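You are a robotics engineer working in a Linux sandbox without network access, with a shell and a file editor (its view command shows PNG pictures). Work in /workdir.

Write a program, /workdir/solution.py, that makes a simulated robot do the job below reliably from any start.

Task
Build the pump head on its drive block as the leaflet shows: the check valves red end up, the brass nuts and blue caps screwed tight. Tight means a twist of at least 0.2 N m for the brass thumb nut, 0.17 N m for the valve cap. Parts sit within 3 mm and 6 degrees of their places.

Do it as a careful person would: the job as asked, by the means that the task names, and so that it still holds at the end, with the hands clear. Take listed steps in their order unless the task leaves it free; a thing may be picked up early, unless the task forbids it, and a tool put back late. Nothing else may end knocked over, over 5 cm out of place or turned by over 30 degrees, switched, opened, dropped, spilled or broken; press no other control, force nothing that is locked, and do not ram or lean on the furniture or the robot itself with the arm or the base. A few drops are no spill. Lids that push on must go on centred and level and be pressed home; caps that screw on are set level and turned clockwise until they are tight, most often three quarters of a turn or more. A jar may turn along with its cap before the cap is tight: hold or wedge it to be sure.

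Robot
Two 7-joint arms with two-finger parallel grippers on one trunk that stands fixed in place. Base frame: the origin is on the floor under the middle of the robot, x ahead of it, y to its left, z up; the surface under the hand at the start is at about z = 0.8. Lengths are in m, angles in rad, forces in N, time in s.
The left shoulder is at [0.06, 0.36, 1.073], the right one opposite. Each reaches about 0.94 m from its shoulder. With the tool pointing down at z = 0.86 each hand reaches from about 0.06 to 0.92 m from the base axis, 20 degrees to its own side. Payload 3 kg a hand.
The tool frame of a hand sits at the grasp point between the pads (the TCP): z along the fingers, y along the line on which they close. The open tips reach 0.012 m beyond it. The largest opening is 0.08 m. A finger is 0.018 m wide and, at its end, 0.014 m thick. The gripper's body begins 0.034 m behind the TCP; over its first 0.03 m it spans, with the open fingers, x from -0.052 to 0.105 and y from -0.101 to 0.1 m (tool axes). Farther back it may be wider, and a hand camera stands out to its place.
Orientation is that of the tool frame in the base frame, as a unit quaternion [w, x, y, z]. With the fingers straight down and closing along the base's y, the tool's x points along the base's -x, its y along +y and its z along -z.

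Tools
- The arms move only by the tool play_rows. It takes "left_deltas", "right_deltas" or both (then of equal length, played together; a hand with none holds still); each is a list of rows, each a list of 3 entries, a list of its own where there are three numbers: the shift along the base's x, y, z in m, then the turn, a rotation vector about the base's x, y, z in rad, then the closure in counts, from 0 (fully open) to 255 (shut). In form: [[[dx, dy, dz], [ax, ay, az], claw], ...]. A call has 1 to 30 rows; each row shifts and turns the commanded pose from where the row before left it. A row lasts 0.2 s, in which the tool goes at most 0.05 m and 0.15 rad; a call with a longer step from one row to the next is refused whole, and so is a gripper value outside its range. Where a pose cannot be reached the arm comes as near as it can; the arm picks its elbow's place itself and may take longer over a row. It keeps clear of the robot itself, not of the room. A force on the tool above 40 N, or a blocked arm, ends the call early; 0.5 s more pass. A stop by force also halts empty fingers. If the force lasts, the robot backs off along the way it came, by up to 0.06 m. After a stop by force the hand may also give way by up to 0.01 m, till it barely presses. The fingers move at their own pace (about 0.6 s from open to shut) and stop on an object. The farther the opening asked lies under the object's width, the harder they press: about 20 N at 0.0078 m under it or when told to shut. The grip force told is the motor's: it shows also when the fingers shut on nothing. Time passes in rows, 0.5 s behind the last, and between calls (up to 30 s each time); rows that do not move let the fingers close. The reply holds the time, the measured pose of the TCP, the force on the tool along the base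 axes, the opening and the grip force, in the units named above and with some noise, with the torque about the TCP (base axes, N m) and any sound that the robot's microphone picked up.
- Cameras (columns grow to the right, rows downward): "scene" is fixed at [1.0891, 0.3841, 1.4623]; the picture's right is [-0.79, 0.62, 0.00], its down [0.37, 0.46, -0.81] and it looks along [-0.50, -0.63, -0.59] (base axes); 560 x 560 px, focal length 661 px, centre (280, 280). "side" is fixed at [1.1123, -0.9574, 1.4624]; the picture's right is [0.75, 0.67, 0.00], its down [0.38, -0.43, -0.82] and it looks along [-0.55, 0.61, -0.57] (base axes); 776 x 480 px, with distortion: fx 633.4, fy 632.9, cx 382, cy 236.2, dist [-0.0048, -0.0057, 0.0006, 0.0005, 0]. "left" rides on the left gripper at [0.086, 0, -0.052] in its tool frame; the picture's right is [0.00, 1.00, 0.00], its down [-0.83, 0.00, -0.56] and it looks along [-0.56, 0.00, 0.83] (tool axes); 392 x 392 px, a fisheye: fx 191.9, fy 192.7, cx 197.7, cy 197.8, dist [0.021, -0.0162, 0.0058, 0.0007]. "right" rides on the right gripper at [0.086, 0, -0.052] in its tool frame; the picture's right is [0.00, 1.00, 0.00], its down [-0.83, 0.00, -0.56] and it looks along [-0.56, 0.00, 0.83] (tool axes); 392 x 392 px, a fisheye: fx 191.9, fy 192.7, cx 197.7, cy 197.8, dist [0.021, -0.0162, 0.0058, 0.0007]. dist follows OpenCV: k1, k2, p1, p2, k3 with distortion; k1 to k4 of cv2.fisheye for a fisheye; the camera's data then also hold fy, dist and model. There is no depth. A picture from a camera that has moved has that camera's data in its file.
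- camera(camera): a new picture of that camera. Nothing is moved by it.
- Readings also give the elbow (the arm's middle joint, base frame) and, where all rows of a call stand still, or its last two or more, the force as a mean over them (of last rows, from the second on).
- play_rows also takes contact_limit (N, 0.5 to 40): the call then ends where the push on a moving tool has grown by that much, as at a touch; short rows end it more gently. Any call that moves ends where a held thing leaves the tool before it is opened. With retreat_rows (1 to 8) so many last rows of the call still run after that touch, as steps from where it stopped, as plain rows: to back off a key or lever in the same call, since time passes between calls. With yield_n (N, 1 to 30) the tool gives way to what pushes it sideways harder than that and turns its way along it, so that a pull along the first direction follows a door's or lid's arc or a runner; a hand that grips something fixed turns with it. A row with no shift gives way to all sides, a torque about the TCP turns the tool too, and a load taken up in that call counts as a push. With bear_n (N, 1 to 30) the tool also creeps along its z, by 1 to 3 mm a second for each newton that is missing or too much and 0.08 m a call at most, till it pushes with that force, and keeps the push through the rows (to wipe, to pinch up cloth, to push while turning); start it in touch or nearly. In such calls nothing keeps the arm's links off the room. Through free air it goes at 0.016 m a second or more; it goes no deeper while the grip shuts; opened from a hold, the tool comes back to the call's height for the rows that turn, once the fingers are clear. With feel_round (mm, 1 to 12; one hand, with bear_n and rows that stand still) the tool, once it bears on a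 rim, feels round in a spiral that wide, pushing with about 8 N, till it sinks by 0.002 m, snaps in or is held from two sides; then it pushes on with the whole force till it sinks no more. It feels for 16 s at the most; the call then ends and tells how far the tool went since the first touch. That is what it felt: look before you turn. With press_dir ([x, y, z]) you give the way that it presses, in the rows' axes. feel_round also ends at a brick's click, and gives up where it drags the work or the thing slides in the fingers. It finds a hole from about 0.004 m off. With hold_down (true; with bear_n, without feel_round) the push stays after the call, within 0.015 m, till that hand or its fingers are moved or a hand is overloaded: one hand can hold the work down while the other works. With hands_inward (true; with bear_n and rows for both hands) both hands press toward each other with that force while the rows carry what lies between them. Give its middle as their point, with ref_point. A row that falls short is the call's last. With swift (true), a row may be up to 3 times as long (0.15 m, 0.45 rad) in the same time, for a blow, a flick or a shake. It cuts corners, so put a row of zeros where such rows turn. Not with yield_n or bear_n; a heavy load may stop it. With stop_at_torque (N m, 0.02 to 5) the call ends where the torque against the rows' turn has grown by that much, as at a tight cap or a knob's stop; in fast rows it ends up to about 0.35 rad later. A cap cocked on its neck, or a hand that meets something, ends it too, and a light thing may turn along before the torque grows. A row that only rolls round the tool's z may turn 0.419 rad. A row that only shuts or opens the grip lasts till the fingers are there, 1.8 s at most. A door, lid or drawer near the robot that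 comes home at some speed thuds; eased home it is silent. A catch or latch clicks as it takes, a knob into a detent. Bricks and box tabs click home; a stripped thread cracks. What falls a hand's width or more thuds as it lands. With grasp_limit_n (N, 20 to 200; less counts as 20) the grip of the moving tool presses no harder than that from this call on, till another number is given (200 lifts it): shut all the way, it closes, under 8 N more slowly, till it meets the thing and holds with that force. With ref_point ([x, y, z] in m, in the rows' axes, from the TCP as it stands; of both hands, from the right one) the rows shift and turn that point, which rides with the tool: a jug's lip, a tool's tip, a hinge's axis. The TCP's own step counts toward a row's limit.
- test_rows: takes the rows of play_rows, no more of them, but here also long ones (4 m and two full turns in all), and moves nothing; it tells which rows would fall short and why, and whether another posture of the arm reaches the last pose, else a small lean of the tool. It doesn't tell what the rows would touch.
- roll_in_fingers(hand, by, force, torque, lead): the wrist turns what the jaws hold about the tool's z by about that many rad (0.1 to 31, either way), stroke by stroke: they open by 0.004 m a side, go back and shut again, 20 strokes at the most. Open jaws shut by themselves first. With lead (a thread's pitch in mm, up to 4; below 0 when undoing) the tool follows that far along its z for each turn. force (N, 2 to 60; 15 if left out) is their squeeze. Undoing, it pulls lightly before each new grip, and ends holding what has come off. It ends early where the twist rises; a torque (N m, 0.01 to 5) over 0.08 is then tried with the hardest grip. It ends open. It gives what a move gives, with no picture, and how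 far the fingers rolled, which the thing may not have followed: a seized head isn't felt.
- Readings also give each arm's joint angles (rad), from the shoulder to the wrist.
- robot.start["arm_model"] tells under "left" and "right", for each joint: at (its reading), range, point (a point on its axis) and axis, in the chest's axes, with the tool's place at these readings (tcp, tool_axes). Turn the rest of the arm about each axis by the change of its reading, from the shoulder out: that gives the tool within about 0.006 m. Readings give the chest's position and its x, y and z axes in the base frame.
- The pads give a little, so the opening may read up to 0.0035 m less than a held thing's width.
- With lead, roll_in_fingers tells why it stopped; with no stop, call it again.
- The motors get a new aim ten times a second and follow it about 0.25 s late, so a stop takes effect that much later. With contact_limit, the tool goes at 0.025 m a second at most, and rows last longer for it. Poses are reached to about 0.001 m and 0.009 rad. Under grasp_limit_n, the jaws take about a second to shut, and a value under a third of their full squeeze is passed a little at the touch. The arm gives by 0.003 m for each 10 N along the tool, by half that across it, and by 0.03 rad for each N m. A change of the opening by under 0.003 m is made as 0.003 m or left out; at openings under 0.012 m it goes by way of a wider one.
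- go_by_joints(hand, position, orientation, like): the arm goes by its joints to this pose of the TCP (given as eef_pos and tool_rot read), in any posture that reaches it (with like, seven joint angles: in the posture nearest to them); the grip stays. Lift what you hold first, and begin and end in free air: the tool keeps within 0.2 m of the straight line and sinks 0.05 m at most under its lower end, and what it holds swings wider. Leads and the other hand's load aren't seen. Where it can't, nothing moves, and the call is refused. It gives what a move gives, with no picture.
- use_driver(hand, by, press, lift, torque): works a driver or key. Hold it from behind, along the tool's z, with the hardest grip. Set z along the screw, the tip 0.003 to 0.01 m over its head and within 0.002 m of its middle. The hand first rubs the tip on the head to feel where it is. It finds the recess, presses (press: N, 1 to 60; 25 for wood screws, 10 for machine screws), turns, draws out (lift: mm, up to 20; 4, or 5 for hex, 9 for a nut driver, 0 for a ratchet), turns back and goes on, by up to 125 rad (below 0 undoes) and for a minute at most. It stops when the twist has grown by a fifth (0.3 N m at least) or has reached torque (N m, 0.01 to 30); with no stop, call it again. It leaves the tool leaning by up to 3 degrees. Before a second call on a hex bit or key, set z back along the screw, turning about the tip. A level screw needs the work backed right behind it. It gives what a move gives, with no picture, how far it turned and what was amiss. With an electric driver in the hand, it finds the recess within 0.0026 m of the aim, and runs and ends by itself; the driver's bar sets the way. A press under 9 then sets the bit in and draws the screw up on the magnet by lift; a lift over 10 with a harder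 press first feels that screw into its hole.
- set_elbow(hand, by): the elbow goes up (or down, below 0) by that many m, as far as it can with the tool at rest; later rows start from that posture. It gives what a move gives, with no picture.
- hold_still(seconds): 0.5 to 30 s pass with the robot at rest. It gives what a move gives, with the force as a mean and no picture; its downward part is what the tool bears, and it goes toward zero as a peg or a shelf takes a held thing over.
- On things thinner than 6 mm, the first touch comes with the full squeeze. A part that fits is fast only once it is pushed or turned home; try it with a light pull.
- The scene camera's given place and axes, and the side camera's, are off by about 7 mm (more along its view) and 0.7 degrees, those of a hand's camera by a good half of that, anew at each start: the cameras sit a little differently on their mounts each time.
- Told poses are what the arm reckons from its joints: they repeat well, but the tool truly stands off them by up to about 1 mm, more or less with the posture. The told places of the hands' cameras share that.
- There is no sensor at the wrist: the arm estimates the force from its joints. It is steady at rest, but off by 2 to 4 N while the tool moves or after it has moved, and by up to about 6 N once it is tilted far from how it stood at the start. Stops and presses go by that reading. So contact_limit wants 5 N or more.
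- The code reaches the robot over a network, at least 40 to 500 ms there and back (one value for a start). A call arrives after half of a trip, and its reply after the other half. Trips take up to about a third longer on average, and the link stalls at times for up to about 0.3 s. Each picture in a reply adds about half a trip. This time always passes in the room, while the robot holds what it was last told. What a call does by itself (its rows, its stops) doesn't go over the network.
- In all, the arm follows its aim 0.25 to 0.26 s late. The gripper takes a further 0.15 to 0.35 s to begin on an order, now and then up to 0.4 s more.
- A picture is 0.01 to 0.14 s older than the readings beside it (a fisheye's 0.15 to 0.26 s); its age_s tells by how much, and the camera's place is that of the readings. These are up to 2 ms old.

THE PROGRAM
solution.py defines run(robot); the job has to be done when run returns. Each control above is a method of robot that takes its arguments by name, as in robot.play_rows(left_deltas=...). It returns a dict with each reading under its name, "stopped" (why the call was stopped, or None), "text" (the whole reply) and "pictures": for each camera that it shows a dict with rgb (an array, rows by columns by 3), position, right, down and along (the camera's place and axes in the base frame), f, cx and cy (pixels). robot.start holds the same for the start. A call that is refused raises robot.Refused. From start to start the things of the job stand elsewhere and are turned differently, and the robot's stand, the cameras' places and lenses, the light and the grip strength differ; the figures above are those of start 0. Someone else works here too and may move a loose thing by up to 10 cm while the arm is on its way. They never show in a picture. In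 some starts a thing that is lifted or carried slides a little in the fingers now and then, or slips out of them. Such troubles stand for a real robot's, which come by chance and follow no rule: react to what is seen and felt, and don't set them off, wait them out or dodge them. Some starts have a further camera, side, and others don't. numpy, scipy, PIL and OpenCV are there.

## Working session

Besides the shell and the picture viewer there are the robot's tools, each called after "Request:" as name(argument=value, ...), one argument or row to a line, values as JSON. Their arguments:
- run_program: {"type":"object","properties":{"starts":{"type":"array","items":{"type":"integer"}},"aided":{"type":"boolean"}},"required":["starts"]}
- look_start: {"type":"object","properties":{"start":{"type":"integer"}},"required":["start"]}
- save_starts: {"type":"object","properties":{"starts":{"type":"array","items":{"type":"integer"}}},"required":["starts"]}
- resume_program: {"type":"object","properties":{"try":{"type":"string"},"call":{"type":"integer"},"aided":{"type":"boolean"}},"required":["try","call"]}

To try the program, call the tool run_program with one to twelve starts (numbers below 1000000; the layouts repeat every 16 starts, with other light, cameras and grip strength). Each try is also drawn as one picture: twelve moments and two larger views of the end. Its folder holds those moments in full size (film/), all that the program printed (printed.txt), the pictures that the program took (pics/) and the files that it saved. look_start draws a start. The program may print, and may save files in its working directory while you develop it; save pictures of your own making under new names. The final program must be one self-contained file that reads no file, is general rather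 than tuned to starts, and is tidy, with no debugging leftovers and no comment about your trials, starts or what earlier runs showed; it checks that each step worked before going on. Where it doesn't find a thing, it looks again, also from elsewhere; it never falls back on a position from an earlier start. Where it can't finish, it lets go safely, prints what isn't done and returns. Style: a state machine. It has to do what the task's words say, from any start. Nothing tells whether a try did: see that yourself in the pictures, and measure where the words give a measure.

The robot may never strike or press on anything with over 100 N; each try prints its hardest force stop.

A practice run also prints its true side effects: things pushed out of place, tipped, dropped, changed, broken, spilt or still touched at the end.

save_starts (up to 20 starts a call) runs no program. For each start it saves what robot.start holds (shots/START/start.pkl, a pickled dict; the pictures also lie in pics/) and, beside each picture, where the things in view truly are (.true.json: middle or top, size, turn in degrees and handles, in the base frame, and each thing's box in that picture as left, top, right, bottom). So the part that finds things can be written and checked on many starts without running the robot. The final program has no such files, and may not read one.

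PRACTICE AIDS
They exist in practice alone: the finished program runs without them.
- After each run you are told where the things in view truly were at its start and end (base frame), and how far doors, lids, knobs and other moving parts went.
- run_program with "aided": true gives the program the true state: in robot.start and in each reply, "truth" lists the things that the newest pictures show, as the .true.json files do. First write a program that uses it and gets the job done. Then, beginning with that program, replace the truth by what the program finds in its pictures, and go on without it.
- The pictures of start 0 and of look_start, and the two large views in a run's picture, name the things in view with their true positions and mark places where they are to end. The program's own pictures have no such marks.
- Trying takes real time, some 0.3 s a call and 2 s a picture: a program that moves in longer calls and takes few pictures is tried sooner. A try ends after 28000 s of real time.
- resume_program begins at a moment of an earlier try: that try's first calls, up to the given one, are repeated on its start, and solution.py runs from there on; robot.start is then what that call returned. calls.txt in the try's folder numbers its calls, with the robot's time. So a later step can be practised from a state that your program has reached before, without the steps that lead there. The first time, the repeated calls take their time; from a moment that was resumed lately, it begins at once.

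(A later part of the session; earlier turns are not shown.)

```bash
cd /workdir && sed -n 420,800p src/60_job.py
```

```text
            if arm.push > unloaded + 6:
                arm.rise(0.002)
            view = arm.look()
            note("between", part, view)
            if support(part, [view], self.scene.others(), if_hidden=1.0) < 0.08:
                raise Trouble(f"the {part.shape.name} is not between the fingers")
            arm.shut()
            if not arm.grips:
                self.scene.dismiss(part)
            if not self.has_width():
                raise Trouble(f"the fingers did not shut on the {part.shape.name}")
        miss = apply(inverse(pose_of(stance)), arm.pose[:3, 3])
        self.origin = Spot(part.pose, stance)
        arm.take(part, nudged(hold, -miss * [1, 0, 1]))
        arm.rise(0.025)
        arm.hold[1, 3] = self.check_hold(arm.look())[1, 3]
        return self.carry if self.spot is None else self.set_down

    def set_down(self):
        """Puts the part down on its free spot of the bench, feeling for the touch."""
        arm, part, (pose, stance) = self.arm, self.part, self.spot
        with self.trying(stance):
            arm.travel(raised(stance, 0.02), self.scene.cloud())
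        opening = min(arm.opening + PLAY, FULL_OPENING)
        arm.feel_toward(over_floor(raised(stance, -0.1), opening), 0.002, 6)
        arm.release(opening)
        part.pose = pose
        back = backed(arm.stance, 0.04)
        if norm(stance[4:]) > 0.3 and min(arm.spare_reach(back), arm.room(back, self.scene.cloud(part), opening)) > 0:
            arm.glide(arm.line_to(back, 0.005))
        arm.rise(0.05)
        self.tries += 1
        if abs(stance[5]) > 0.3:
            self.lost_at, part.doubtful = part.middle, True
            return self.search
        return self.choose

    def drag(self):
        """Draws a part that no hand can grip nearer or into the open, under the finger tips."""
        part = self.part
        if part.shape in POCKETS and part.tilt < 1:
            raise Trouble(f"no hand can get at the {part.shape.name}")
        self.use(self.nearest_arm(part.middle))
        arm = self.arm
        way = next((way for way in drag_ways(arm, part, self.scene.cloud(part)) if not self.has_failed(way[0])), None)
        if way is None:
            self.scene.dismiss(part)
            raise Trouble(f"the {part.shape.name} cannot be drawn into the open")
        first, *way = way
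        arm.open_wide(self.scene.cloud())
        with self.trying(first):
            if not self.scene.measure(part, self.views_about(raised(first, 0.06))):
                return self.lose(part)
            arm.shut()
            arm.travel(raised(first, 0.015), self.scene.cloud())
        arm.press(12)
        sunk = arm.stance[2] - first[2]
        note("drag", first, way[-1], sunk, arm.push)
        arm.play([raised(stance, sunk) for stance in way])
        note("dragged", arm.push)
        arm.rise(0.04)
        part.pose = nudged(part.pose, (way[-1] - first)[:3])
        self.lost_at = part.middle
        self.tries += 2
        return self.search

    # States: making way for the elbow

    def leaflet_offset(self):
        if self.leaflet_home is None:
            return 0.0
        return norm((self.scene.leaflet.pose - self.leaflet_home)[:2, 3])

    def locate_leaflet(self):
        leaflet = self.scene.leaflet
        inward = -math.copysign(1, leaflet.middle[1])
        views = [view for x, y, z in ((0.08, 0.2, -0.1), (0.08, 0.05, -0.1), (0.0, 0.2, 0.0))
                 for view in self.look_at(leaflet.middle + (x, inward * y, z), distance=0.33)]
        note("views", views)
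        leaflet.pose = find_leaflet(views, around(leaflet.middle, 0.35)).pose

    def slide_leaflet(self, offset):
        """Pinches the leaflet's inner edge, and slides it along the bench to an offset from home."""
        leaflet = self.scene.leaflet
        self.use(self.nearest_arm(leaflet.middle))
        arm = self.arm
        arm.open_wide(self.scene.cloud())
        self.locate_leaflet()
        if self.leaflet_home is None:
            self.leaflet_home = leaflet.pose
        first, *way = leaflet_way(arm, leaflet, self.leaflet_home, offset, self.scene.cloud(leaflet))
        arm.open_to(PINCH_OPENING)
        arm.travel(backed(first, 0.05), self.scene.cloud())
        if arm.feel_toward(first, 0.005) < 0.004:
            arm.shut()
            hold = inverse(arm.pose) @ leaflet.pose
            note("pinch", first, arm.opening, arm.reading("force"))
            arm.play(way, contact_limit=14)
            note("slid", arm.opening, arm.reading("force"))
            leaflet.pose = arm.pose @ hold
            arm.open_to(PINCH_OPENING)
        arm.glide(arm.line_to(backed(arm.stance, 0.05), 0.01))
        self.locate_leaflet()
        note("leaflet at", leaflet, self.leaflet_offset())

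    def move_leaflet(self):
        """Slides the leaflet aside, for the elbow can't stretch over it."""
        self.slide_leaflet(ASIDE)
        self.tries += 1
        return self.plan

    def return_leaflet(self):
        """Slides the leaflet back to where it stood."""
        self.slide_leaflet(0.0)
        self.tries += 2
        return self.choose

    # States: fitting a part

    def carry(self):
        """Brings the part over its place, and measures the place from there."""
        self.turn = next(self.ways_to_fit(self.arm.hold, 0.0), None)
        if self.turn is None:
            raise Trouble("the hand has no room at the block")
        pose = self.place_at(max(OVERHEAD, self.fitting.entry + 0.022), self.turn)
        stance = self.holding_at(pose)
        askew = 0.0 if self.part.shape.is_round else wrap(4 * (stance[3] - yaw_of(pose))) / 4
        self.facing, self.gaps = stance[3] - askew, []
        return self.insert if self.measure_place(self.views_about(stance)) else self.lose(self.scene.block)

    def measure_place(self, views):
        """Refines the block's pose, and finds where the part's base lies within its play."""
        if not self.scene.measure(self.scene.block, views):
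            return False
        base, self.offset = self.scene.all_of(self.fitting.base)[0], np.zeros(3)
        if base.fitted:
            merit, found = try_guess(base.shape, base.pose, views, self.scene.others(base), ON_BLOCK)
            place = self.place_at(self.fitting.seat)[:3, 3]
            shift = (apply(found.pose @ inverse(base.pose), place) - place) * [1, 1, 0]
            note("offset", merit, shift)
            if merit > SEEN:
                self.offset = unit(shift) * min(norm(shift), BASE_PLAY)
        return True

    def insert(self):
        """Lowers the part onto its place; where it catches on a rim, it feels for the hole."""
        arm, fitting = self.arm, self.fitting
        over, home = (self.holding_at(self.place_at(height, self.turn))
                      for height in (fitting.entry + 0.004, fitting.stop))
        if arm.feel_toward(over, 0.005) > 0.004:
            raise Trouble("something is in the way over the block")
        arm.settle(over)
        hold = arm.hold
        self.look()
        if arm.hold is not hold:
            self.tries += 1
            return self.carry
        arm.feel_toward(home, 0.003)
        note("insert", self.foot_height(), arm.push)
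        allowance = 0.0007 if fitting.pitch else 0.0018
        for attempt in itertools.count():
            if self.foot_height() < fitting.stop + allowance:
                return self.let_go
            # Rubbed round on top of the caps, the link would swing in the fingers.
            if attempt == 4 or (fitting.shape is LINK and self.foot_height() > fitting.entry - 0.0008):
                raise Trouble(f"the {self.part.shape.name} does not go in")
            allowance = UNSEEN_SLIDE if arm.feel_round() else 0.0018
            note("felt", self.foot_height(), arm.push)

    def let_go(self):
        """Leaves the part on its place; a threaded one gets a first turn, so that it takes hold."""
        arm, fitting, part = self.arm, self.fitting, self.part
        if fitting.pitch:
            low, _ = self.sector(arm.stance, 0.0)
            arm.roll_by(np.clip(arm.turn_to(low), -1.2, 0))
            self.facing = arm.stance[3]
        arm.release(fitting.width + 0.009)
        part.pose, part.fitted = self.place_at(fitting.stop, self.turn), True
        part.fast = not fitting.pitch and part.shape is not LINK
        return self.inspect

    def views_of_place(self):
        """Views of the present place by the builder, with its hand empty."""
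        self.use(self.builder)
        self.arm.rise(0.03)
        self.arm.open_wide(self.scene.cloud())
        over = self.place_at(self.fitting.seat + self.fitting.grip + 0.05)[:3, 3]
        return self.views_about(stance_at(over, self.facing))

    def inspect(self):
        """Checks by sight how the part sits at its place, and whether it has to go further down."""
        fitting, part, views = self.fitting, self.part, self.views_of_place()
        if not self.measure_place(views):
            return self.lose(self.scene.block)
        seat = self.place_at(fitting.seat, self.turn)
        merit, found = find_placed(fitting, seat, views, self.scene.others(part))
        note("seated", merit, (found.pose - seat)[:3, 3], views)
        if merit < SEEN:
            part.pose, part.fitted = found.pose, False
            return self.lose(part)
        proud = (found.pose - seat)[2, 3]
        if (proud > 0.002 or not part.fast) and len(self.gaps) < MOST_ROUNDS:
            part.pose = nudged(seat, proud * UP)
            return self.screw if fitting.pitch else self.push_home
        if proud > 0.003:
            raise Trouble(f"the {part.shape.name} does not go down to its seat")
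        part.pose = nudged(seat, -self.offset)
        self.steps.pop(0)
        self.part, self.turn, self.failures, self.scene.illusions, self.tries = None, None, [], [], 0
        return self.choose

    def review(self):
        """Looks whether a part that left the fingers near its place has come down on it."""
        fitting, views = self.fitting, self.views_of_place()
        if not self.measure_place(views):
            return self.lose(self.scene.block)
        merit, found = find_placed(fitting, self.place_at(fitting.seat, self.turn), views, self.scene.others())
        note("review", merit, found)
        if merit < SEEN:
            return self.search
        found.fitted, self.part = True, found
        self.scene.things.append(found)
        return self.inspect

    def sector(self, stance, sink):
        cloud = self.scene.cloud(self.part)
        return clear_sector(self.arm, stance, sink, cloud, self.fitting.width + SNUG_PLAY)

    def screw(self):
        """Turns the part down its thread, stroke by stroke, and on against its seat."""
        arm, fitting, part = self.arm, self.fitting, self.part
        seated = self.place_at(fitting.seat + fitting.grip)[:3, 3]
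        proud = max(0.0, self.foot_height() - fitting.seat)
        to_turn = math.tau * (proud / fitting.pitch + 0.7)
        low, high = self.sector(stance_at(seated + proud * UP, arm.stance[3]), proud)
        note("sector", low, high, seated, proud)
        if high - low < 0.4:
            raise Trouble(f"the hand has no room to turn the {part.shape.name}")
        while to_turn > 0:
            arm.open_to(fitting.width + SNUG_PLAY)
            arm.roll_to(stance_at(seated + proud * UP, high))
            arm.shut(GENTLE_GRIP)
            if abs(arm.opening - fitting.width) > 0.0035:
                raise Trouble(f"the {part.shape.name} is not on its thread")
            angle = min(high - low, max(to_turn, 0.5))
            sink = min(proud, fitting.pitch * angle / math.tau)
            arm.roll_by(-angle, -sink)
            proud, to_turn = proud - sink, to_turn - angle
            note("stroke", arm.push)
        arm.open_to(fitting.width + SNUG_PLAY)
        return self.tighten

    def bear_on_top(self, yaw, force):
        """Presses the finger tips on the part's top.  Returns the gap that is left to its seat."""
        arm, fitting = self.arm, self.fitting
        seated = self.place_at(fitting.seat + fitting.top + TIPS)[:3, 3]
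        over = stance_at(seated + (max(fitting.stop, self.foot_height()) - fitting.seat + 0.003) * UP, yaw)
        arm.rise(max(0.0, over[2] - arm.stance[2]))
        arm.roll_to(raised(over, arm.stance[2] - over[2]))
        arm.open_to(fitting.tips)
        arm.settle(over)
        arm.press(force)
        gap = arm.pose[2, 3] - seated[2]
        if gap < -0.0025:
            raise Trouble(f"the {self.part.shape.name} is not felt where it should be")
        self.part.pose = self.place_at(fitting.seat + gap, self.turn)
        return gap

    def tighten(self):
        """Twists the part under the finger tips, which pass on more than the pads do.

        It is tight when it takes the twist, and a whole round has brought it no lower.
        """
        arm, fitting = self.arm, self.fitting
        low, high = self.sector(arm.stance, 0.0)
        end = max(low, high - 1.2)
        self.gaps.append(self.bear_on_top(high, 26))
        felt = arm.roll_by(arm.turn_to(end), step=0.07, stop_at_torque=fitting.twist + 0.03)
        note("twist", self.gaps[-1], arm.push, felt)
        if felt:
            self.bear_on_top(high, 26)
            arm.roll_by(arm.turn_to(end), step=0.07)
        note("twisted", arm.push)
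        arm.rise(0.02)
        earlier, latest = [math.inf, *self.gaps][-2:]
        self.part.fast = felt and latest < 0.0015 and earlier - latest < 0.0003
        return self.inspect if self.part.fast or len(self.gaps) % 2 == 0 else self.screw

    def push_home(self):
        """Presses the part onto its seat."""
        self.gaps.append(self.bear_on_top(self.arm.stance[3], 32))
        note("push", self.gaps[-1], self.arm.push)
        self.part.fast = self.gaps[-1] < 0.0015
        return self.inspect

    # States: trouble, and the end

    def recover(self):
        """Gets the hand clear after a setback, puts down what it holds, and looks again."""
        for arm in self.arms:
            arm.aim = arm.pose
        if self.builder is None:
            return self.survey
        arm = self.arm
        if arm.held and arm.grips:
            if not self.has_width():
                # It may hang by its very top.
                top = arm.held.cloud()[:, 2].max() - apply(arm.pose, PAD * UP)[2]
                arm.hold = nudged(arm.hold, -top * arm.pose[2, :3])
            grasp = Grasp(0.0, arm, arm.stance, arm.hold, arm.opening, arm.opening + SNUG_PLAY, False)
            spots = (self.find_spot(grasp, tilt) for tilt in no_worse(arm.held))
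            self.spot = next(filter(None, spots), self.origin)
            arm.held.doubtful = self.tries > 3
            return self.set_down
        on_its_way = arm.held is not None and self.turn is not None
        self.back_off()
        if self.part is None:
            return self.sweep
        self.lost_at = self.part.middle
        if on_its_way and norm((self.lost_at - self.place_at(0.0)[:3, 3])[:2]) < 0.06:
            return self.review
        return self.search

    def back_off(self):
        """Lets go of what the fingers grip, and lifts the hand."""
        arm = self.arm
        if arm.held:
            self.scene.forget(arm.held)
            arm.give_up()
        if arm.grips:
            arm.open_to(arm.opening + 0.009)
        arm.rise(arm.lifted(arm.stance, min(arm.stance[2] + 0.05, HIGH))[2] - arm.stance[2])

    def unload(self):
        """Puts down on the spot whatever the hand still carries, and lifts the hand."""
        arm = self.arm
        if arm.held and arm.grips:
            arm.feel_toward(raised(arm.stance, BENCH - arm.lowest_point(arm.stance)))
        self.back_off()

    def abandon(self):
        """Gives up the steps that are left, with a few tries in hand to tidy up."""
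        self.abandoned, self.steps, self.tries = self.steps, [], MOST_TRIES - 6
        self.unload()
        return self.choose

    def finish(self):
        """Takes the hands away, and tells what is not done."""
        self.arm = self.arm or self.arms[0]
        try:
            self.unload()
            self.park(self.arm)
        except (Trouble, self.robot.Refused) as trouble:
            print(f"finish: {trouble}")
        undone = [f"a {fitting.shape.name} is not fitted" for fitting, _ in self.abandoned + self.steps]
        undone += [f"a {thing.shape.name} was not felt to be fast"
                   for thing in self.scene.things if thing.fitted and not thing.fast]
        if self.leaflet_offset() > 0.02:
            undone.append("the leaflet is not back in its place")
        if undone:
            print("not done:", "; ".join(undone))
        else:
            print("done: all parts are seated, and the nuts and caps took their twist")


def run(robot):
    Job(robot).run()
```

```bash
cd /workdir && cat src/50_plan.py
```

```text
# ---------------------------------------------------------------------------- planning

# How each kind of part is gripped and fitted, in the leaflet's order.  `width` lies between the
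# pads and `grip` is the height of the grasp point over the part's foot.  The finger tips can
# press on it at the height `top`, standing `tips` apart.  `places` lie along the block, on the
# `base` part.  The foot meets the base at the height `entry`, slides in as far as `stop` and
# ends at `seat`; a threaded part gets there along its `pitch`, and has to take a `twist`.
Fitting = namedtuple("Fitting", "shape width grip top tips places base entry stop seat pitch twist",
                     defaults=(0, 0))
BORES, STUDS = (-BORE_X, BORE_X), (-STUD_X, STUD_X)
FITTINGS = (
    Fitting(PISTON, 0.0138, 0.037, 0.066, 0.0, BORES, BLOCK, 0.05, 0.036, 0.026),
    Fitting(PLATE, 0.032, 0.022, 0.018, 0.013, (0,), BLOCK, 0.105, 0.0525, 0.05),
    Fitting(SEAL, 0.0138, 0.0138, 0.0088, 0.008, BORES, PLATE, 0.092, 0.069, 0.068),
    Fitting(HEAD, 0.032, 0.022, 0.028, 0.013, (0,), BLOCK, 0.105, 0.068, 0.068),
    Fitting(NUT, 0.0256, 0.016, 0.017, 0.016, STUDS, BLOCK, 0.105, 0.1018, 0.096, 0.001, 0.2),
    Fitting(VALVE, 0.0098, 0.026, 0.024, 0.0, BORES, HEAD, 0.11, 0.098, 0.096),
    Fitting(CAP, 0.0226, 0.024, 0.026, 0.013, BORES, HEAD, 0.12, 0.1084, 0.104, 0.0015, 0.17),
    Fitting(LINK, 0.063, 0.025, 0.0248, 0.055, (0,), HEAD, 0.13, 0.127, 0.122))
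# From what tilt off a resting pose, and from what height, a part that is let go settles in it.
LEEWAY = {PISTON: (0.16, 0.002), PLATE: (0.9, 0.01), SEAL: (0.6, 0.01), HEAD: (0.6, 0.032),
          NUT: (0.4, 0.008), VALVE: (0.2, 0.003), CAP: (0.35, 0.004), LINK: (0.09, 0.002)}
LEANS = (0.0, 0.2, -0.2, 0.35, -0.35, 0.48, -0.48, -0.53, 0.58, -0.58, 0.7, 0.8, 0.9)
OFF_CENTRE = {PLATE: (0, 0.008, 0.02, 0.035), HEAD: (0, 0.006, 0.012)}  # where else pads may take them
PLATE_EDGES = (-0.011, 0.011)  # held by its upper edge, a plate on its side can be tipped over
MOST_LEAN = 1.42
LEANING = tuple((lean, 0.0) for lean in (*LEANS, 1.15, 1.35))
SLANTS = tuple(itertools.product(LEANS, (0.0, 0.12, -0.12, 0.24, -0.24)))
PLUMB, NEAR_PLUMB = ((0.0, 0.0),), ((0.0, 0.0), (0.2, 0.0), (-0.2, 0.0))
ALL_ROUND = np.arange(24) * math.tau / 24
PLAY = 0.017  # how much wider than a part the fingers open
SNUG_PLAY = 0.007
PAD = 0.007  # how far beyond the grasp point the pads take hold
TIPS = 0.012  # how far the finger tips reach beyond it
SKIM = 0.0018  # how close the hand may come to what a part rests on
PLUG_WIDTH, PORT_WIDTH, ROD_WIDTH = 0.013, 0.0158, 0.005
PINCH_OPENING = 0.05
OUTERMOST = 0.9  # how far to the side the leaflet's middle may be slid
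STROKE = 3.0  # the most that the wrist turns in one go

# How to go about a grasp: the gap to keep from things, how much wider than the part to open, how
# far beside the pads' middle the part may lie, and whether they may close on it at any angle.
Manner = namedtuple("Manner", "gap play offsets skew")
ROOMY = Manner(0.003, PLAY, (0,), False)
SNUG = Manner(0.0008, SNUG_PLAY, (0, 0.003, -0.003, 0.006, -0.006), False)
SKEW = Manner(0.0015, SNUG_PLAY, (0, 0.004, -0.004), True)
Grasp = namedtuple("Grasp", "cost arm stance hold width opening skew")
Spot = namedtuple("Spot", "pose stance")  # where a part comes to rest, and where the hand lets go


def near(cloud, point, distance):
    return cloud[norm(cloud[:, :2] - point[:2]) < distance]


def turns_of(part):
    """The turns about its axis that leave a part looking the same."""
    if abs(part.pose[2, 2]) < 0.99:
        return np.zeros(1)
    return ALL_ROUND if part.shape.is_round else np.array([0, math.pi])


def no_worse(part):
    """The tilts at which a part may be laid down, the most upright first."""
    return [tilt for tilt in (0.0, LYING, OVERTURNED) if tilt < part.tilt + 0.4]


def over_floor(stance, opening, floor=BENCH):
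    """The stance, raised if the hand would otherwise touch the floor."""
    return raised(stance, max(0.0, floor + SKIM - hand_floor(stance, opening)))


def handles(fitting, tilt):
    """Where a part can be gripped squarely: the pads' middle, the line on which they close, and the width."""
    shape, width, level = fitting.shape, fitting.width, fitting.grip - PAD
    lines = heading(ALL_ROUND)
    if shape is LINK:
        yield from (((0, 0, z), line, width) for z in (level, level + 0.004) for line in lines[::12])
        yield from (((x, 0, level), line, PLUG_WIDTH) for x in BORES for line in lines)
        return
    if shape is HEAD and 0.6 < tilt < 2.4:
        yield from (((x, 0, 0.0415), line, PORT_WIDTH) for x in BORES for line in lines[::12])
    length = shape.height if shape.is_round else shape.solids[0].high[2]
    across = [(length - level if tilt > 2.8 else level, width)]
    if shape is PISTON and tilt > 0.6:
        across += [(0.012, width), (0.056, ROD_WIDTH)]
    for x in {sign * x for x in OFF_CENTRE.get(shape, [0]) for sign in BOTH}:
        yield from (((x, 0, z), line, wide) for z, wide in across
                    for line in (lines if shape.is_round else lines[6::12]))
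        yield from (((x, y, length / 2), sign * UP, length)
                    for y in (PLATE_EDGES if shape is PLATE else [0]) for sign in BOTH)


def skew_handles(part):
    """The like for pads that close on a part at any angle, and turn it as they do."""
    for line in heading(ALL_ROUND) @ part.pose[:3, :3]:
        width = np.ptp(part.shape.cloud @ line)
        if width < FULL_OPENING - SNUG_PLAY:
            yield part.shape.middle, line, width


def grasps(arm, part, fitting, slants, manner=ROOMY):
    """The ways in which an arm can reach for a part and grip it, the plainest first.

    Where the pads do not meet the part squarely, they turn it as they close.
    """
    easy, floor, lying = arm.easy_yaw(part.middle), part.floor, abs(part.pose[2, 2]) < 0.8
    offsets = [0] if part.shape in OFF_CENTRE else manner.offsets
    most_slope = 0.45 if part.leans and not part.shape.is_round else 0.132
    options = []
    for point, line, width in skew_handles(part) if manner.skew else handles(fitting, part.tilt):
        line = part.pose[:3, :3] @ line
        if abs(line[2]) < most_slope:
            yaw = math.atan2(line[1], line[0]) + math.pi / 2
            cost = 15 * math.dist(point, (0, 0, fitting.grip - PAD)) + 0.08 * abs(wrap(yaw - easy))
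            for (lean, roll), offset, share in itertools.product(
                    slants, offsets, (0, 0.6) if abs(line[2]) > 0.132 else (0,)):
                roll -= share * line[2]
                options.append((cost + 15 * abs(offset) + max(lean, -1.5 * lean) + 5 * abs(roll + line[2]),
                                tuple(point), tuple(line), offset, yaw, lean, roll, width))
    for cost, point, line, offset, yaw, lean, roll, width in sorted(options):
        point = apply(part.pose, point) + offset * heading(yaw)
        opening = min(width + manner.play, FULL_OPENING)
        stance = over_floor(backed(stance_at(point, yaw, lean, roll), PAD), opening, floor)
        tool = pose_of(stance)
        tips = apply(tool, [(x, 0, TIPS) for x in (-0.009, 0.009)])[:, 2].min()
        if tips < point[2] - 0.002 or (not lying and tips < floor + part.shape.height - 0.004):
            tool = nudged(tool, turn=np.cross(tool[:3, 1], line), about=apply(tool, (0, 0, PAD)))
            yield Grasp(cost, arm, stance, inverse(tool) @ part.pose, width, opening, manner.skew)


def is_free(grasp, cloud, gap):
    """Whether the arm can come down into a grasp, with so much to spare."""
    arm, stance = grasp.arm, grasp.stance
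    if arm.spare_reach(stance) < gap or arm.spare_reach(raised(stance, 0.07)) < gap:
        return False
    cloud = cloud[cloud[:, 2] > hand_floor(stance, grasp.opening) - SKIM + 0.0005]
    return all(arm.room(raised(stance, by), cloud, grasp.opening, False) > gap
               for by in (0, 0.02, 0.04, 0.06))


def tippings(part, tool, tilt, slack):
    """The turns that bring a part to a tilt or, the later ones, short of it by up to the slack.

    A long part that lies upside down can't be rolled over so near the bench; it is stood on its end.
    """
    hinges, whole = [unit(np.cross(UP, part.pose[:3, 2]))], tilt - part.tilt
    if part.tilt > 2.8 and tilt == LYING:
        if not part.shape.is_round:
            return [unit(np.cross(end, UP)) * math.acos(end[2]) for end in np.outer(BOTH, part.pose[:3, 0])]
        hinges = np.outer(BOTH, tool[:3, 1])
    angles = whole - math.copysign(1, whole) * np.linspace(0, 0 if part.is_on_end else min(slack, abs(whole)), 12)
    return [angle * hinge for angle in angles for hinge in hinges]


def way_to_lay(shape, grasp, tilt, care=1.0):
    """How to tip a gripped part and let it go on the bench, for it to settle at a tilt.

    Only the share `care` of the part's leeway is used.  Returns a Spot, or None.
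    """
    tool = pose_of(grasp.stance)
    part = Thing(shape, tool @ grasp.hold)
    if part.tilt - tilt > 2.6:
        return None
    slack, fall = care * np.array(LEEWAY[shape])
    if part.tilt > 2.8 and tilt == LYING and not shape.is_round:
        fall = 0.001
    turns = Rotation.from_rotvec(tippings(part, tool, tilt, slack))
    ups = turns.inv().apply(UP).T
    lowest = (part.cloud() @ ups).min(0)
    drops = lowest + SKIM - (apply(tool, hand_corners(grasp.opening)) @ ups).min(0)
    for best in np.flatnonzero((drops < fall) & (tool[:3, 2] @ ups < -math.cos(MOST_LEAN)))[:1]:
        move = nudged(np.eye(4), turn=turns[best].as_rotvec(), about=part.middle * [1, 1, 0])
        move[2, 3] = BENCH + max(drops[best], 0.0) - lowest[best]
        return Spot(Thing(shape, move @ part.pose).resting(tilt).pose, stance_of(move @ tool))
    return None


def placings(arm, part, hold, cloud, opening, rise, yaw, gap=0.002):
    """The turns about its axis in which a held part can be put at its pose, those near `yaw` first."""
    stances = {turn: stance_of(part.pose @ upright(0, 0, 0, turn) @ inverse(hold)) for turn in turns_of(part)}
    for turn in sorted(stances, key=lambda t: abs(wrap(stances[t][3] - yaw))):
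        way = [raised(stances[turn], by) for by in (0, rise / 3, rise)]
        if (all(arm.spare_reach(stance) > gap for stance in way)
                and all(arm.room(stance, cloud, opening, False) > gap for stance in way)):
            yield turn


def side_gap(shape, pose, cloud):
    """The room around a shape that rests on the bench."""
    into = inverse(upright(*pose[:3, 3], yaw_of(pose)))
    own = apply(into @ pose, shape.cloud)[:, :2]
    return box_gap(apply(into, cloud)[:, :2], own.min(0), own.max(0)).min(initial=1.0)


def free_spots(part, builder, cloud, room):
    """Poses on the bench to which a part can be shifted and turned, in the builder's reach.

    The nearest come first, as far as they have `room` around them.
    """
    spots = grid_of(np.arange(0.44, 0.84, 0.02), np.arange(-0.6, 0.61, 0.02), [part.middle[2]])
    away = norm((spots - builder.shoulder)[:, :2])
    spots = spots[(away > 0.42) & (away < 0.77)]
    gaps = KDTree(cloud[:, :2]).query(spots[:, :2])[0]
    order = np.argsort(norm(spots - part.middle) + 2 * np.maximum(room - gaps, 0))
    count = {1: 12, 2: 6}.get(len(turns_of(part)), 1)
    turns = [(-1) ** k * ((k + 1) // 2) * math.pi / 6 for k in range(count)]
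    for spot in spots[order][gaps[order] > 0.04]:
        for turn in turns:
            pose = nudged(part.pose, spot - part.middle, turn * UP, part.middle)
            if side_gap(part.shape, pose, near(cloud, spot, 0.15)) > 0.025:
                yield pose


def clear_sector(arm, stance, sink, cloud, opening):
    """The headings between which the hand can turn on the spot while it sinks by so much."""
    def clear(yaw):
        turned = stance_at(stance[:3], yaw)
        return all(arm.spare_reach(s) > 0.001 and arm.room(s, cloud, opening, False) > 0.0015
                   for s in (turned, raised(turned, -sink)))

    low, high = ([stance[3], *itertools.takewhile(clear, stance[3] + sign * ALL_ROUND[1:])][-1]
                 for sign in BOTH)
    easy = stance[3] + wrap(arm.easy_yaw(stance[:3]) - stance[3])
    middle = min(max(easy, low + STROKE / 2), high - STROKE / 2)
    return max(low, middle - STROKE / 2), min(high, middle + STROKE / 2)


def tracks(part, toward, cloud):
    """The straight ways on which a part can slide into the open, those toward a point first."""
    cloud = near(cloud[cloud[:, 2] > part.floor + 0.002], part.middle, 0.25)
    options = []
    for length, turn in grid_of((0.09, 0.07, 0.05), wrap(ALL_ROUND)):
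        shifts = np.linspace(0, length, 10)[:, None] * heading(bearing(part.middle, toward) + turn)
        gaps = [side_gap(part.shape, nudged(part.pose, shift), cloud) for shift in shifts]
        if min(gaps) > min(gaps[0] - 0.001, 0.012) and gaps[-1] > 0.012:
            options.append((abs(turn) - 10 * length - 30 * min(gaps[-1], 0.06), shifts))
    return [shifts for _, shifts in sorted(options, key=lambda option: option[0])]


def touching(arm, point, yaw, cloud):
    """The least leaning stance in which the shut finger tips touch a point from above, or None."""
    for lean in np.arange(0.3, 0.91, 0.05):
        stance = stance_at(point + 0.004 * heading(yaw), yaw, lean)
        stance = raised(stance, point[2] - hand_floor(stance, 0.0))
        if (min(arm.spare_reach(raised(stance, by)) for by in (-0.004, 0.06)) > 0.002
                and min(arm.room(raised(stance, by), cloud, 0.0) for by in (0, 0.03)) > 0.003):
            return stance
    return None


def drag_ways(arm, part, cloud):
    """The rows of stances in which the finger tips can draw a part along by its top."""
    body = part.shape.solids[0]
    points = apply(part.pose @ body.place, body.cloud())
    top = np.append(points.mean(0)[:2], points[:, 2].max())
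    yaws = bearing(arm.shoulder, top) + np.array(sorted(wrap(ALL_ROUND), key=abs))
    yaws = [yaw for yaw in yaws if touching(arm, top, yaw, cloud) is not None]
    for shifts, yaw in itertools.product(tracks(part, arm.shoulder, cloud)[:12], yaws):
        way = [touching(arm, top + shift, yaw, cloud) for shift in shifts]
        if all(stance is not None for stance in way):
            yield way[:1] + [stance for a, b in zip(way, way[1:]) for stance in between(a, b, 0.005)]


def leaflet_track(home, offset):
    """The leaflet's pose when slid outward by so much: square to the bench, along its near edge."""
    share = min(1.0, offset / 0.2)
    askew = wrap(2 * yaw_of(home) - math.pi) / 2
    return nudged(home, (-0.05 * share, math.copysign(offset, home[1, 3]), 0), -share * askew * UP)


def leaflet_way(arm, leaflet, home, offset, cloud):
    """The stances in which a hand that pinches the leaflet's inner edge slides it to an offset."""
    sheet = LEAFLET.solids[0]
    inner = -math.copysign(1, home[1, 0] * home[1, 3])
    offsets = np.linspace(abs(leaflet.pose[1, 3] - home[1, 3]), min(offset, OUTERMOST - abs(home[1, 3])), 21)
    poses = [leaflet.pose] + [leaflet_track(home, by) for by in offsets[1:]]
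    for slant, up, flip in grid_of((0.35, 0.5, 0.15), (-0.02, 0.01, -0.05, 0.04, 0.07), (1, -1)):
        fingers, closing = np.array([-inner * math.cos(slant), -math.sin(slant), 0]), flip * inner * UP
        pinch = frame((inner * (sheet.high[0] - 0.008), up, sheet.low[2] / 2))
        pinch[:3, :3] = np.column_stack([np.cross(closing, fingers), closing, fingers])
        way = [stance_of(pose @ sheet.place @ pinch) for pose in poses]
        if all(arm.spare_reach(stance) > 0.004 and arm.room(stance, cloud, PINCH_OPENING) > 0.012
               and hand_floor(stance, PINCH_OPENING) > BENCH + 0.012
               for stance in way + [backed(way[0], 0.05), backed(way[-1], 0.05)]):
            return way
    raise Trouble("the leaflet cannot be slid along")
```

```bash
cd /workdir && cat src/35_scene.py; cat src/30_find.py
```

```text
# ---------------------------------------------------------------------------- what is known

STOCK = {PISTON_HOLDER: 1, VALVE_HOLDER: 1, PLATE: 1, HEAD: 1, CAP: 2, NUT: 2, LINK: 1, SEAL: 2,
         VALVE: 2, PISTON: 2}
POCKETS = {PISTON: (PISTON_HOLDER, (-0.075, -0.03, 0.03, 0.075)),
           VALVE: (VALVE_HOLDER, (-0.02, 0.02))}
POCKET_FLOOR = 0.006
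LONG = (PLATE, HEAD)
FLAT_ON_BENCH = np.array([0.01, 0.01, 0.00001, 0.0001, 0.0001, 0.2])
MEASURED = np.array([0.0005, 0.0005, 0.00001, 0.0001, 0.0001, 0.001])
CLOSE_UP = np.array([0.003, 0.003, 0.0005, 0.002, 0.002, 0.05])
FAINT, SEEN, SURE = 0.32, 0.42, 0.6  # ratings: worth a try when all else fails, seen, beyond doubt
NOTHING = np.zeros((0, 3))


def overlap(a, b):
    """Whether two things claim the same room: the core of the smaller lies within the larger."""
    small, large = sorted((a, b), key=lambda thing: thing.shape.radius)
    if norm(small.middle - large.middle) > small.shape.radius + large.shape.radius:
        return False
    return large.contains(apply(small.pose, small.shape.core), -0.0015)


def around(point, distance):
    return point[:2] - distance, point[:2] + distance


def within(area, point, margin=0.0):
    return (area[0] - margin < point[:2]).all() and (point[:2] < area[1] + margin).all()


def find_leaflet(views, area):
    finds = ranked(Find(support(thing, best_views(thing, views, [])), thing)
                   for _, thing in spot(LEAFLET, Chart(views, area), 5, reach=10))
    note("leaflet", finds)
    if not finds or finds[0].merit < 0.55:
        raise Trouble("the leaflet is not to be seen")
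    return finds[0].thing


class Scene:
    """The things that have been found, with their poses."""

    def __init__(self):
        self.things = []
        self.astray = set()  # the kinds of which one has been lost from sight
        self.illusions = []  # finds that did not bear a closer look, with what that made of them
        self.least = SEEN  # the rating from which a fallen part counts as seen

    def all_of(self, shape):
        return [thing for thing in self.things if thing.shape is shape]

    @property
    def block(self):
        return self.all_of(BLOCK)[0]

    @property
    def leaflet(self):
        return self.all_of(LEAFLET)[0]

    def missing(self):
        return [shape for shape in STOCK if len(self.all_of(shape)) < STOCK[shape]]

    def others(self, *things):
        return [thing for thing in self.things if thing not in things and not thing.held]

    def forget(self, thing):
        self.things.remove(thing)
        self.astray.add(thing.shape)

    def dismiss(self, thing):
        """Takes a fallen part for an illusion, till all else has been tried."""
        if thing.shape in self.astray and thing.tilt > 0.05:
            self.forget(thing)
            self.illusions.append(Find(FAINT + 0.01, thing))

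    def cloud(self, *but):
        return np.vstack([NOTHING] + [thing.cloud() for thing in self.others(*but)])

    def move(self, thing, pose):
        """Notes a new pose.  The fitted parts go along with the block."""
        for part in self.things:
            if part.fitted and thing.shape is BLOCK:
                part.pose = pose @ inverse(thing.pose) @ part.pose
        thing.pose = pose

    def measure(self, thing, views, spread=CLOSE_UP):
        """Refines a thing's pose.  Tells whether the views show it there."""
        shifts = [0 * UP] + [0.004 * way for way in heading(np.arange(6)) if spread[0] > 0.002]
        merit, found = ranked(try_guess(thing.shape, nudged(thing.pose, shift), views, self.others(thing), spread, 5.0)
                              for shift in shifts)[0]
        note("measure", thing, found, merit, views)
        seen = merit > (FAINT if thing.tilt > 0.05 else SEEN)
        if seen:
            self.move(thing, levelled(found, thing.pose))
        return seen

    def calibrate(self, block, views, spread=FLAT_ON_BENCH):
        """Corrects the cameras' mounts on the block.  Tells whether the views then agree.

        The fit starts once from the corrections so far, and once afresh.
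        """
        mounts = list(dict.fromkeys(view.mount for view in views))
        before = np.array([mount.error for mount in mounts])
        best = SEEN, block.pose, before
        for errors in (before, 0 * before):
            for mount, error in zip(mounts, errors):
                mount.set_error(error)
            trial = Thing(BLOCK, upright(*block.pose[:2, 3], BENCH, yaw_of(block.pose)))
            for reach in (9, 4):
                fit([trial], views, spread, reach, self.others(block), calibrate=True)
            merit = rating(trial, views, self.others(block))
            note("calibrate", merit, trial, views)
            if merit > best[0]:
                best = merit, trial.pose, [mount.error for mount in mounts]
        merit, pose, errors = best
        for mount, error in zip(mounts, errors):
            mount.set_error(error)
        self.move(block, pose)
        return merit > SEEN

    def find_landmarks(self, views):
        """Finds the block and the leaflet, and roughly calibrates the cameras."""
        self.things = []
        finds = ranked(spot(BLOCK, Chart(views, WORK_AREA), 3, reach=8))
        block = next((thing for _, thing in finds if self.calibrate(thing, views)), None)
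        if block is None:
            raise Trouble("the drive block is not to be seen")
        self.things = [block, find_leaflet(views, WORK_AREA)]

    def follow_block(self, views):
        """Finds the block again, near where it was."""
        block, before = self.block, self.block.pose
        finds = ranked(spot(BLOCK, Chart(views, around(block.middle, 0.25)), 3, reach=6))
        note("block", finds)
        for _, found in finds:
            turned = found.pose[:3, 0] @ before[:3, 0] < 0
            self.move(block, found.pose @ upright(0, 0, 0, math.pi * turned))
            if self.measure(block, views):
                return
        self.move(block, before)

    def check_stock(self, views, area):
        """Follows the block if it has been moved, and forgets loose things that are gone."""
        for thing in self.others(self.leaflet):
            if thing.fitted or not within(area, thing.middle) or not best_views(thing, views, self.others()):
                continue
            if self.measure(thing, views):
                continue
            if thing.shape is BLOCK:
                self.follow_block(views)
            else:
                self.forget(thing)

    def in_pockets(self, shape, views):
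        holder, pockets = POCKETS.get(shape, (None, ()))
        for thing, x in itertools.product(self.all_of(holder), pockets):
            guess = thing.pose @ frame((x, 0, POCKET_FLOOR))
            merit, found = try_guess(shape, guess, views, self.others(), CLOSE_UP)
            yield Find(merit, Thing(shape, levelled(found, guess)))

    def plausible(self, thing):
        """Whether a thing would be free of the others, and at rest on the bench or against them.

        A fitted piston may reach into a bore of a long part.
        """
        others = [other for other in self.others()
                  if norm(other.middle - thing.middle) < other.shape.radius + thing.shape.radius]
        if any(overlap(thing, other) for other in others
               if not (thing.shape in LONG and other.shape is PISTON and other.fitted)):
            return False
        if thing.floor < BENCH + 0.005 and not thing.leans:
            return True
        return any(other.contains(thing.cloud() - 0.002 * UP, 0.003) for other in others)

    def charts_for_falls(self, views, area):
        """Charts of the bench and of the flat tops on it, wherever a falling part can land."""
        yield Chart(views, area, [self.leaflet])
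        for thing in self.others(self.leaflet):
            if thing.tilt < 0.1 and within(area, thing.middle, thing.shape.radius):
                for box in (solid for solid in thing.shape.solids if isinstance(solid, Box)):
                    points = apply(thing.pose, box.cloud())
                    low, high = points.min(0), points.max(0)
                    yield Chart(views, (low[:2] - 0.04, high[:2] + 0.04), [self.leaflet], high[2])

    def fallen(self, shape, views, area):
        """The finds of a part that may have fallen: lying flat, else leaning, else lodged on the block."""
        charts, wanted = list(self.charts_for_falls(views, area)), STOCK[shape] - len(self.all_of(shape))

        def spotted(chart, count, rests, most=None):
            finds = spot(shape, chart, count, rests, admit=self.plausible, most=most)
            return [self.weighed(*find, views) for find in finds]

        finds = [find for chart in charts
                 for find in spotted(chart, STOCK[shape] + 2, [shape.laid(tilt) for tilt in shape.tilts])]
        if sum(merit > SURE for merit, _ in finds) < wanted:
            finds += [find for chart in charts if chart.floor < BENCH + 0.017
                      for find in spotted(chart, 2, shape.leanings())]
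        if shape in LONG and within(area, self.block.middle) and all(merit < SURE for merit, _ in finds):
            finds += spotted(Chart(views, around(self.block.middle, 0.12), [self.leaflet]), 1, shape.proppings(), 80)
        return finds

    def weighed(self, merit, thing, views):
        """A find counts for less where little of it shows, and no more than a closer look has made of it."""
        looks = [seen for seen, other in self.illusions if other.shape is thing.shape and overlap(other, thing)]
        return Find(min([merit * exposure(thing, views, [self.leaflet]) ** 0.3, *looks]), thing)

    def take_stock(self, views, area):
        """Looks in the views for what is missing, the larger things first.  Returns all finds, even faint ones."""
        bench, all_finds = Chart(views, area, [self.block, self.leaflet]), []
        for shape in self.missing():
            fell = shape in self.astray and len(shape.tilts) > 1
            finds = (self.fallen(shape, views, area) if fell
                     else spot(shape, bench, STOCK[shape] + 2, admit=self.plausible))
            finds = ranked([*finds, *self.in_pockets(shape, views)])
            note("stock", shape, finds)
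            for merit, found in finds:
                known = self.all_of(shape)
                if merit > (self.least if fell else SEEN) and len(known) < STOCK[shape] and not any(
                        overlap(found, thing) for thing in known):
                    found.doubtful = fell
                    self.things.append(found)
            all_finds += finds
        return all_finds


# ---------------------------------------------------------------------------- finding things

CELL = 0.002
LEVEL = 0.006
WORK_AREA = (np.array([0.24, -0.8]), np.array([1.12, 0.8]))
Mark = namedtuple("Mark", "kind points weights")
Find = namedtuple("Find", "merit thing")


class Chart:
    """Maps of an area from above, at any height over a floor, fused from several views."""
    MESH = 8

    def __init__(self, views, area, blockers=(), floor=BENCH):
        low, high = area
        self.views, self.low, self.blockers, self.floor = views, low, blockers, floor
        self.size = np.ceil((high - low) / CELL / self.MESH).astype(int)
        knots = np.moveaxis(np.indices(self.size), 0, -1) * self.MESH + (self.MESH - 1) / 2
        self.knots = low + knots * CELL
        self.layers = {}

    def sightings(self, height):
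        """For each view: the window that it covers, the pixel of each cell there, and its weight."""
        points = np.dstack([self.knots, np.full(self.size, self.floor + height)]).reshape(-1, 3)
        for view in self.views:
            away = norm(points - view.eye)
            weight = (view.eye[2] - self.floor - height) / away ** 3 * view.shows(points) * (away < 0.62)
            for blocker in self.blockers:
                weight[blocker.hides(points, view.eye, 0.006)] = 0
            weight = np.maximum(weight, 0).reshape(self.size).astype(np.float32)
            x, y, wide, high = cv2.boundingRect((weight > 0).astype(np.uint8))
            if wide:
                window = np.s_[y:y + high, x:x + wide]
                pixels = view.project(points.reshape(*self.size, 3)[window]).astype(np.float32)
                yield (view, np.s_[y * self.MESH:(y + high) * self.MESH, x * self.MESH:(x + wide) * self.MESH],
                       *(cv2.resize(a, None, fx=self.MESH, fy=self.MESH) for a in (pixels, weight[window])))

    def layer(self, kind, level, stride):
        """The likeness to a paint, or the edges as complex numbers at twice their normal's angle."""
        if (kind, level, stride) not in self.layers:
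            total = np.zeros(self.size * self.MESH, np.complex64 if kind == "edges" else np.float32)
            weights = np.full(total.shape, 0.5, np.float32)
            for view, window, pixels, weight in self.sightings(level * LEVEL):
                values = cv2.remap(view.picture.map(kind), pixels, None, cv2.INTER_LINEAR)
                if kind == "edges":
                    uu, uv, vv = cv2.split(values)
                    by_x, by_y = np.gradient(pixels, axis=(0, 1))
                    u, v = np.moveaxis(by_x + 1j * by_y, -1, 0)
                    field = uu * u * u + 2 * uv * u * v + vv * v * v
                    values = field / (np.abs(field) + 1e-6) * (uu + vv) / (uu + vv + 60)
                total[window] += weight * values
                weights[window] += weight
            rows, columns = self.size * self.MESH // stride
            cells = (total / weights)[:rows * stride, :columns * stride]
            self.layers[kind, level, stride] = cells.reshape(rows, stride, columns, stride).mean((1, 3))
        return self.layers[kind, level, stride]

    def peaks(self, marks, turns, stride, count):
        """The places and turns in which marks agree best with the maps, as (score, x, y, turn)."""
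        border = math.ceil(max(norm(mark.points[:, :2]).max() for mark in marks) / CELL / stride)
        rows, columns = self.size * self.MESH // stride
        padded = {}

        def shifted(kind, point):
            key = kind, round(point[2] / LEVEL)
            if key not in padded:
                padded[key] = np.pad(self.layer(*key, stride), border)
            i, j = np.rint(point[:2] / CELL / stride).astype(int) + border
            return padded[key][i:i + rows, j:j + columns]

        best, best_turn = np.zeros((2, rows, columns), np.float32)
        for turn in turns:
            score = np.zeros((rows, columns), np.float32)
            for kind, points, weights in marks:
                weights = np.conj(weights * np.exp(2j * turn)) if kind == "edges" else weights
                for point, weight in zip(apply(upright(0, 0, 0, turn), points), weights.tolist()):
                    score += (weight * shifted(kind, point)).real
            best_turn[score > best] = turn
            best = np.maximum(best, score)
        tops = np.argwhere((best == cv2.dilate(best, np.ones((9, 9)))) & (best > 0.15))
        tops = sorted(tops, key=lambda top: -best[tuple(top)])[:count]
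        return [(best[tuple(top)], *(self.low + (top * stride + (stride - 1) / 2) * CELL),
                 best_turn[tuple(top)]) for top in tops]


def edge_mark(shape, rest):
    """The outlines of a shape in a resting pose, as they show from above."""
    points, along, _, _ = shape.outline(apply(inverse(rest), apply(rest, shape.middle) + UP))
    along = along @ rest[:3, :3].T
    kept = thinned(np.flatnonzero(np.abs(along[:, 2]) < 0.7), 90)
    return Mark("edges", apply(rest, points[kept]), -(unit(along[kept, :2]) @ [1, 1j]) ** 2 / len(kept))


def top_of(solids, pose):
    return max(apply(pose @ solid.place, solid.cloud())[:, 2].max() for solid in solids)


def shows_paint(shape, pose):
    """Whether a shape has a colour to go by.  A standing piston shows too little of its own."""
    return shape.colour is not None and (shape is not PISTON or pose[2, 2] < 0.8)


def paint_mark(shape, pose):
    """Points within the paint of a shape, as it shows from above, and points close around it."""
    if shape is LEAFLET:
        sheet = grid_of(np.linspace(-0.23, 0.23, 11), (-0.13, -0.1, -0.06, 0, 0.08), [0])
        ahead = np.linspace((-0.19, -0.115, 0), (0.19, -0.115, 0), 9)
        local = np.vstack([apply(shape.painted[0].place, sheet), ahead])
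        points, within = apply(pose, local), (np.abs(local[:, 0]) < 0.2) & (local[:, 2] > 0)
    else:
        top, middle = top_of(shape.painted, pose), apply(pose, shape.middle)
        slope = pose[2, 0] * pose[:2, 0] / max(1 - pose[2, 0] ** 2, 0.1) * (not shape.is_round)
        steps = np.arange(-shape.radius - 0.008, shape.radius + 0.008, 0.0015)
        points = grid_of(middle[0] + steps, middle[1] + steps, [middle[2] - shape.radius])
        local, eye = apply(inverse(pose), points), apply(inverse(pose), middle + 100 * UP)
        within, close, about = (shape.hides(local, eye, grown, shape.painted)
                                for grown in (-0.001, 0.003, 0.006))
        covers = [solid for solid in shape.solids if top_of([solid], pose) > top + 0.02]
        within &= ~shape.hides(local, eye, 0.0, covers)
        kept = np.append(thinned(np.flatnonzero(within), 40),
                         thinned(np.flatnonzero(about & ~close), 30))
        points, within = points[kept], within[kept]
        points[:, 2] = top - 0.004 + points[:, :2] @ slope - (points[within, :2] @ slope).max()
    return Mark(shape.colour, points, np.where(within, 1 / within.sum(), -0.7 / (~within).sum()))


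def best_views(thing, views, blockers):
    """The views that show a thing from nearest by."""
    points = thinned(thing.cloud(), 20)
    worth = {view: in_sight(points, view, blockers, thing).mean() / norm(thing.middle - view.eye)
             for view in views}
    best = sorted(views, key=worth.get, reverse=True)[:8 if thing.shape is LEAFLET else 4]
    return [view for view in best if worth[view] > 0]


def exposure(thing, views, blockers):
    """From 0 to 1, how much of a thing shows in the four views that show the most of it."""
    points = thinned(thing.cloud(), 40)
    return sum(sorted(in_sight(points, view, blockers, thing).mean() for view in views)[-4:]) / 4


def paint_share(thing, views, blockers):
    """How well a thing's place in the views has its colour, against its surroundings."""
    kind, points, signs = paint_mark(thing.shape, thing.pose)
    total, weights = np.zeros(len(points)), np.full(len(points), 0.3)
    for view in views:
        weight = in_sight(points, view, blockers, thing) / norm(points - view.eye) ** 2
        total += weight * sample(view.picture.map(kind), view.project(points))
        weights += weight
    within = signs > 0
    seen = (weights[within] > 1).mean()
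    return max(0.0, total / weights @ np.where(within, signs / max(seen, 0.25), signs))


def rating(thing, views, blockers):
    """From 0 to 1, how well the views show a thing at its pose, by its outline and its colour."""
    edges = support(thing, views, blockers)
    if not shows_paint(thing.shape, thing.pose):
        return edges
    return (edges ** 2 * paint_share(thing, views, blockers)) ** (1 / 3)


def levelled(thing, pose):
    """The pose, slid and turned on its support to where the thing has been measured."""
    middle = apply(pose, thing.shape.middle)
    return nudged(pose, (thing.middle - middle) * [1, 1, 0], turn_between(pose, thing.pose) * UP, middle)


def try_guess(shape, pose, views, blockers, spread=ON_BENCH, reach=4.0):
    """Refines a guess at a thing's pose on the views, and rates it."""
    thing = Thing(shape, pose)
    views = best_views(thing, views, blockers)
    if views:
        fit([thing], views, spread, reach, blockers)
    if not views or abs((thing.middle - apply(pose, shape.middle))[2]) > 0.0003 + 5 * spread[2]:
        return Find(0.0, thing)
    return Find(rating(thing, views, blockers), thing)


def refined(guess, chart, reach):
    """The find that comes of a guess: flat on the chart's floor, or else in any pose near it."""
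    if not guess.leans and abs(math.sin(2 * guess.tilt)) < 0.01:
        merit, thing = try_guess(guess.shape, guess.pose, chart.views, chart.blockers, ON_BENCH, reach)
        return Find(merit, Thing(guess.shape, levelled(thing, guess.pose)))
    merit, thing = try_guess(guess.shape, guess.pose, chart.views, chart.blockers, TUMBLED, reach + 2)
    sunk = max(0.0, BENCH - thing.floor)
    return Find(0.9 * merit * (sunk < 0.005), Thing(guess.shape, nudged(thing.pose, sunk * UP)))


def guesses(shape, chart, count, rest, admit):
    """The likeliest places of a shape in a resting pose on the chart's floor, by the chart alone."""
    standing = abs(rest[2, 2]) > 0.999
    marks = [edge_mark(shape, rest)] + ([paint_mark(shape, rest)] if shows_paint(shape, rest) else [])
    extent = norm(marks[0].points[:, :2]).max()
    stride = 1 + int(extent / 0.06)
    circle = math.pi if standing and shape is not LEAFLET else math.tau
    steps = 1 if standing and shape.is_round else math.ceil(circle * extent / (1.5 * stride * CELL))
    sectors = 1 if standing else 8 if extent < 0.025 else 2
    for turns in np.array_split(np.arange(steps) * circle / steps, sectors):
        peaks = (Find(score / len(marks), Thing(shape, upright(x, y, chart.floor, turn) @ rest))
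                 for score, x, y, turn in chart.peaks(marks, turns, stride, 8 * count))
        yield from itertools.islice((peak for peak in peaks if admit(peak.thing)), count)


def spot(shape, chart, count, rests=(np.eye(4),), reach=4.0, admit=lambda thing: True, most=None):
    """The best guesses at a shape in any of some resting poses, each refined and rated."""
    finds = []
    for score, guess in ranked(find for rest in rests for find in guesses(shape, chart, count, rest, admit))[:most]:
        merit, thing = refined(guess, chart, reach)
        if admit(thing):
            finds.append(Find((merit ** 3 * score) ** 0.25, thing))
    return finds


def ranked(finds):
    return sorted(finds, key=lambda find: -find.merit)
```

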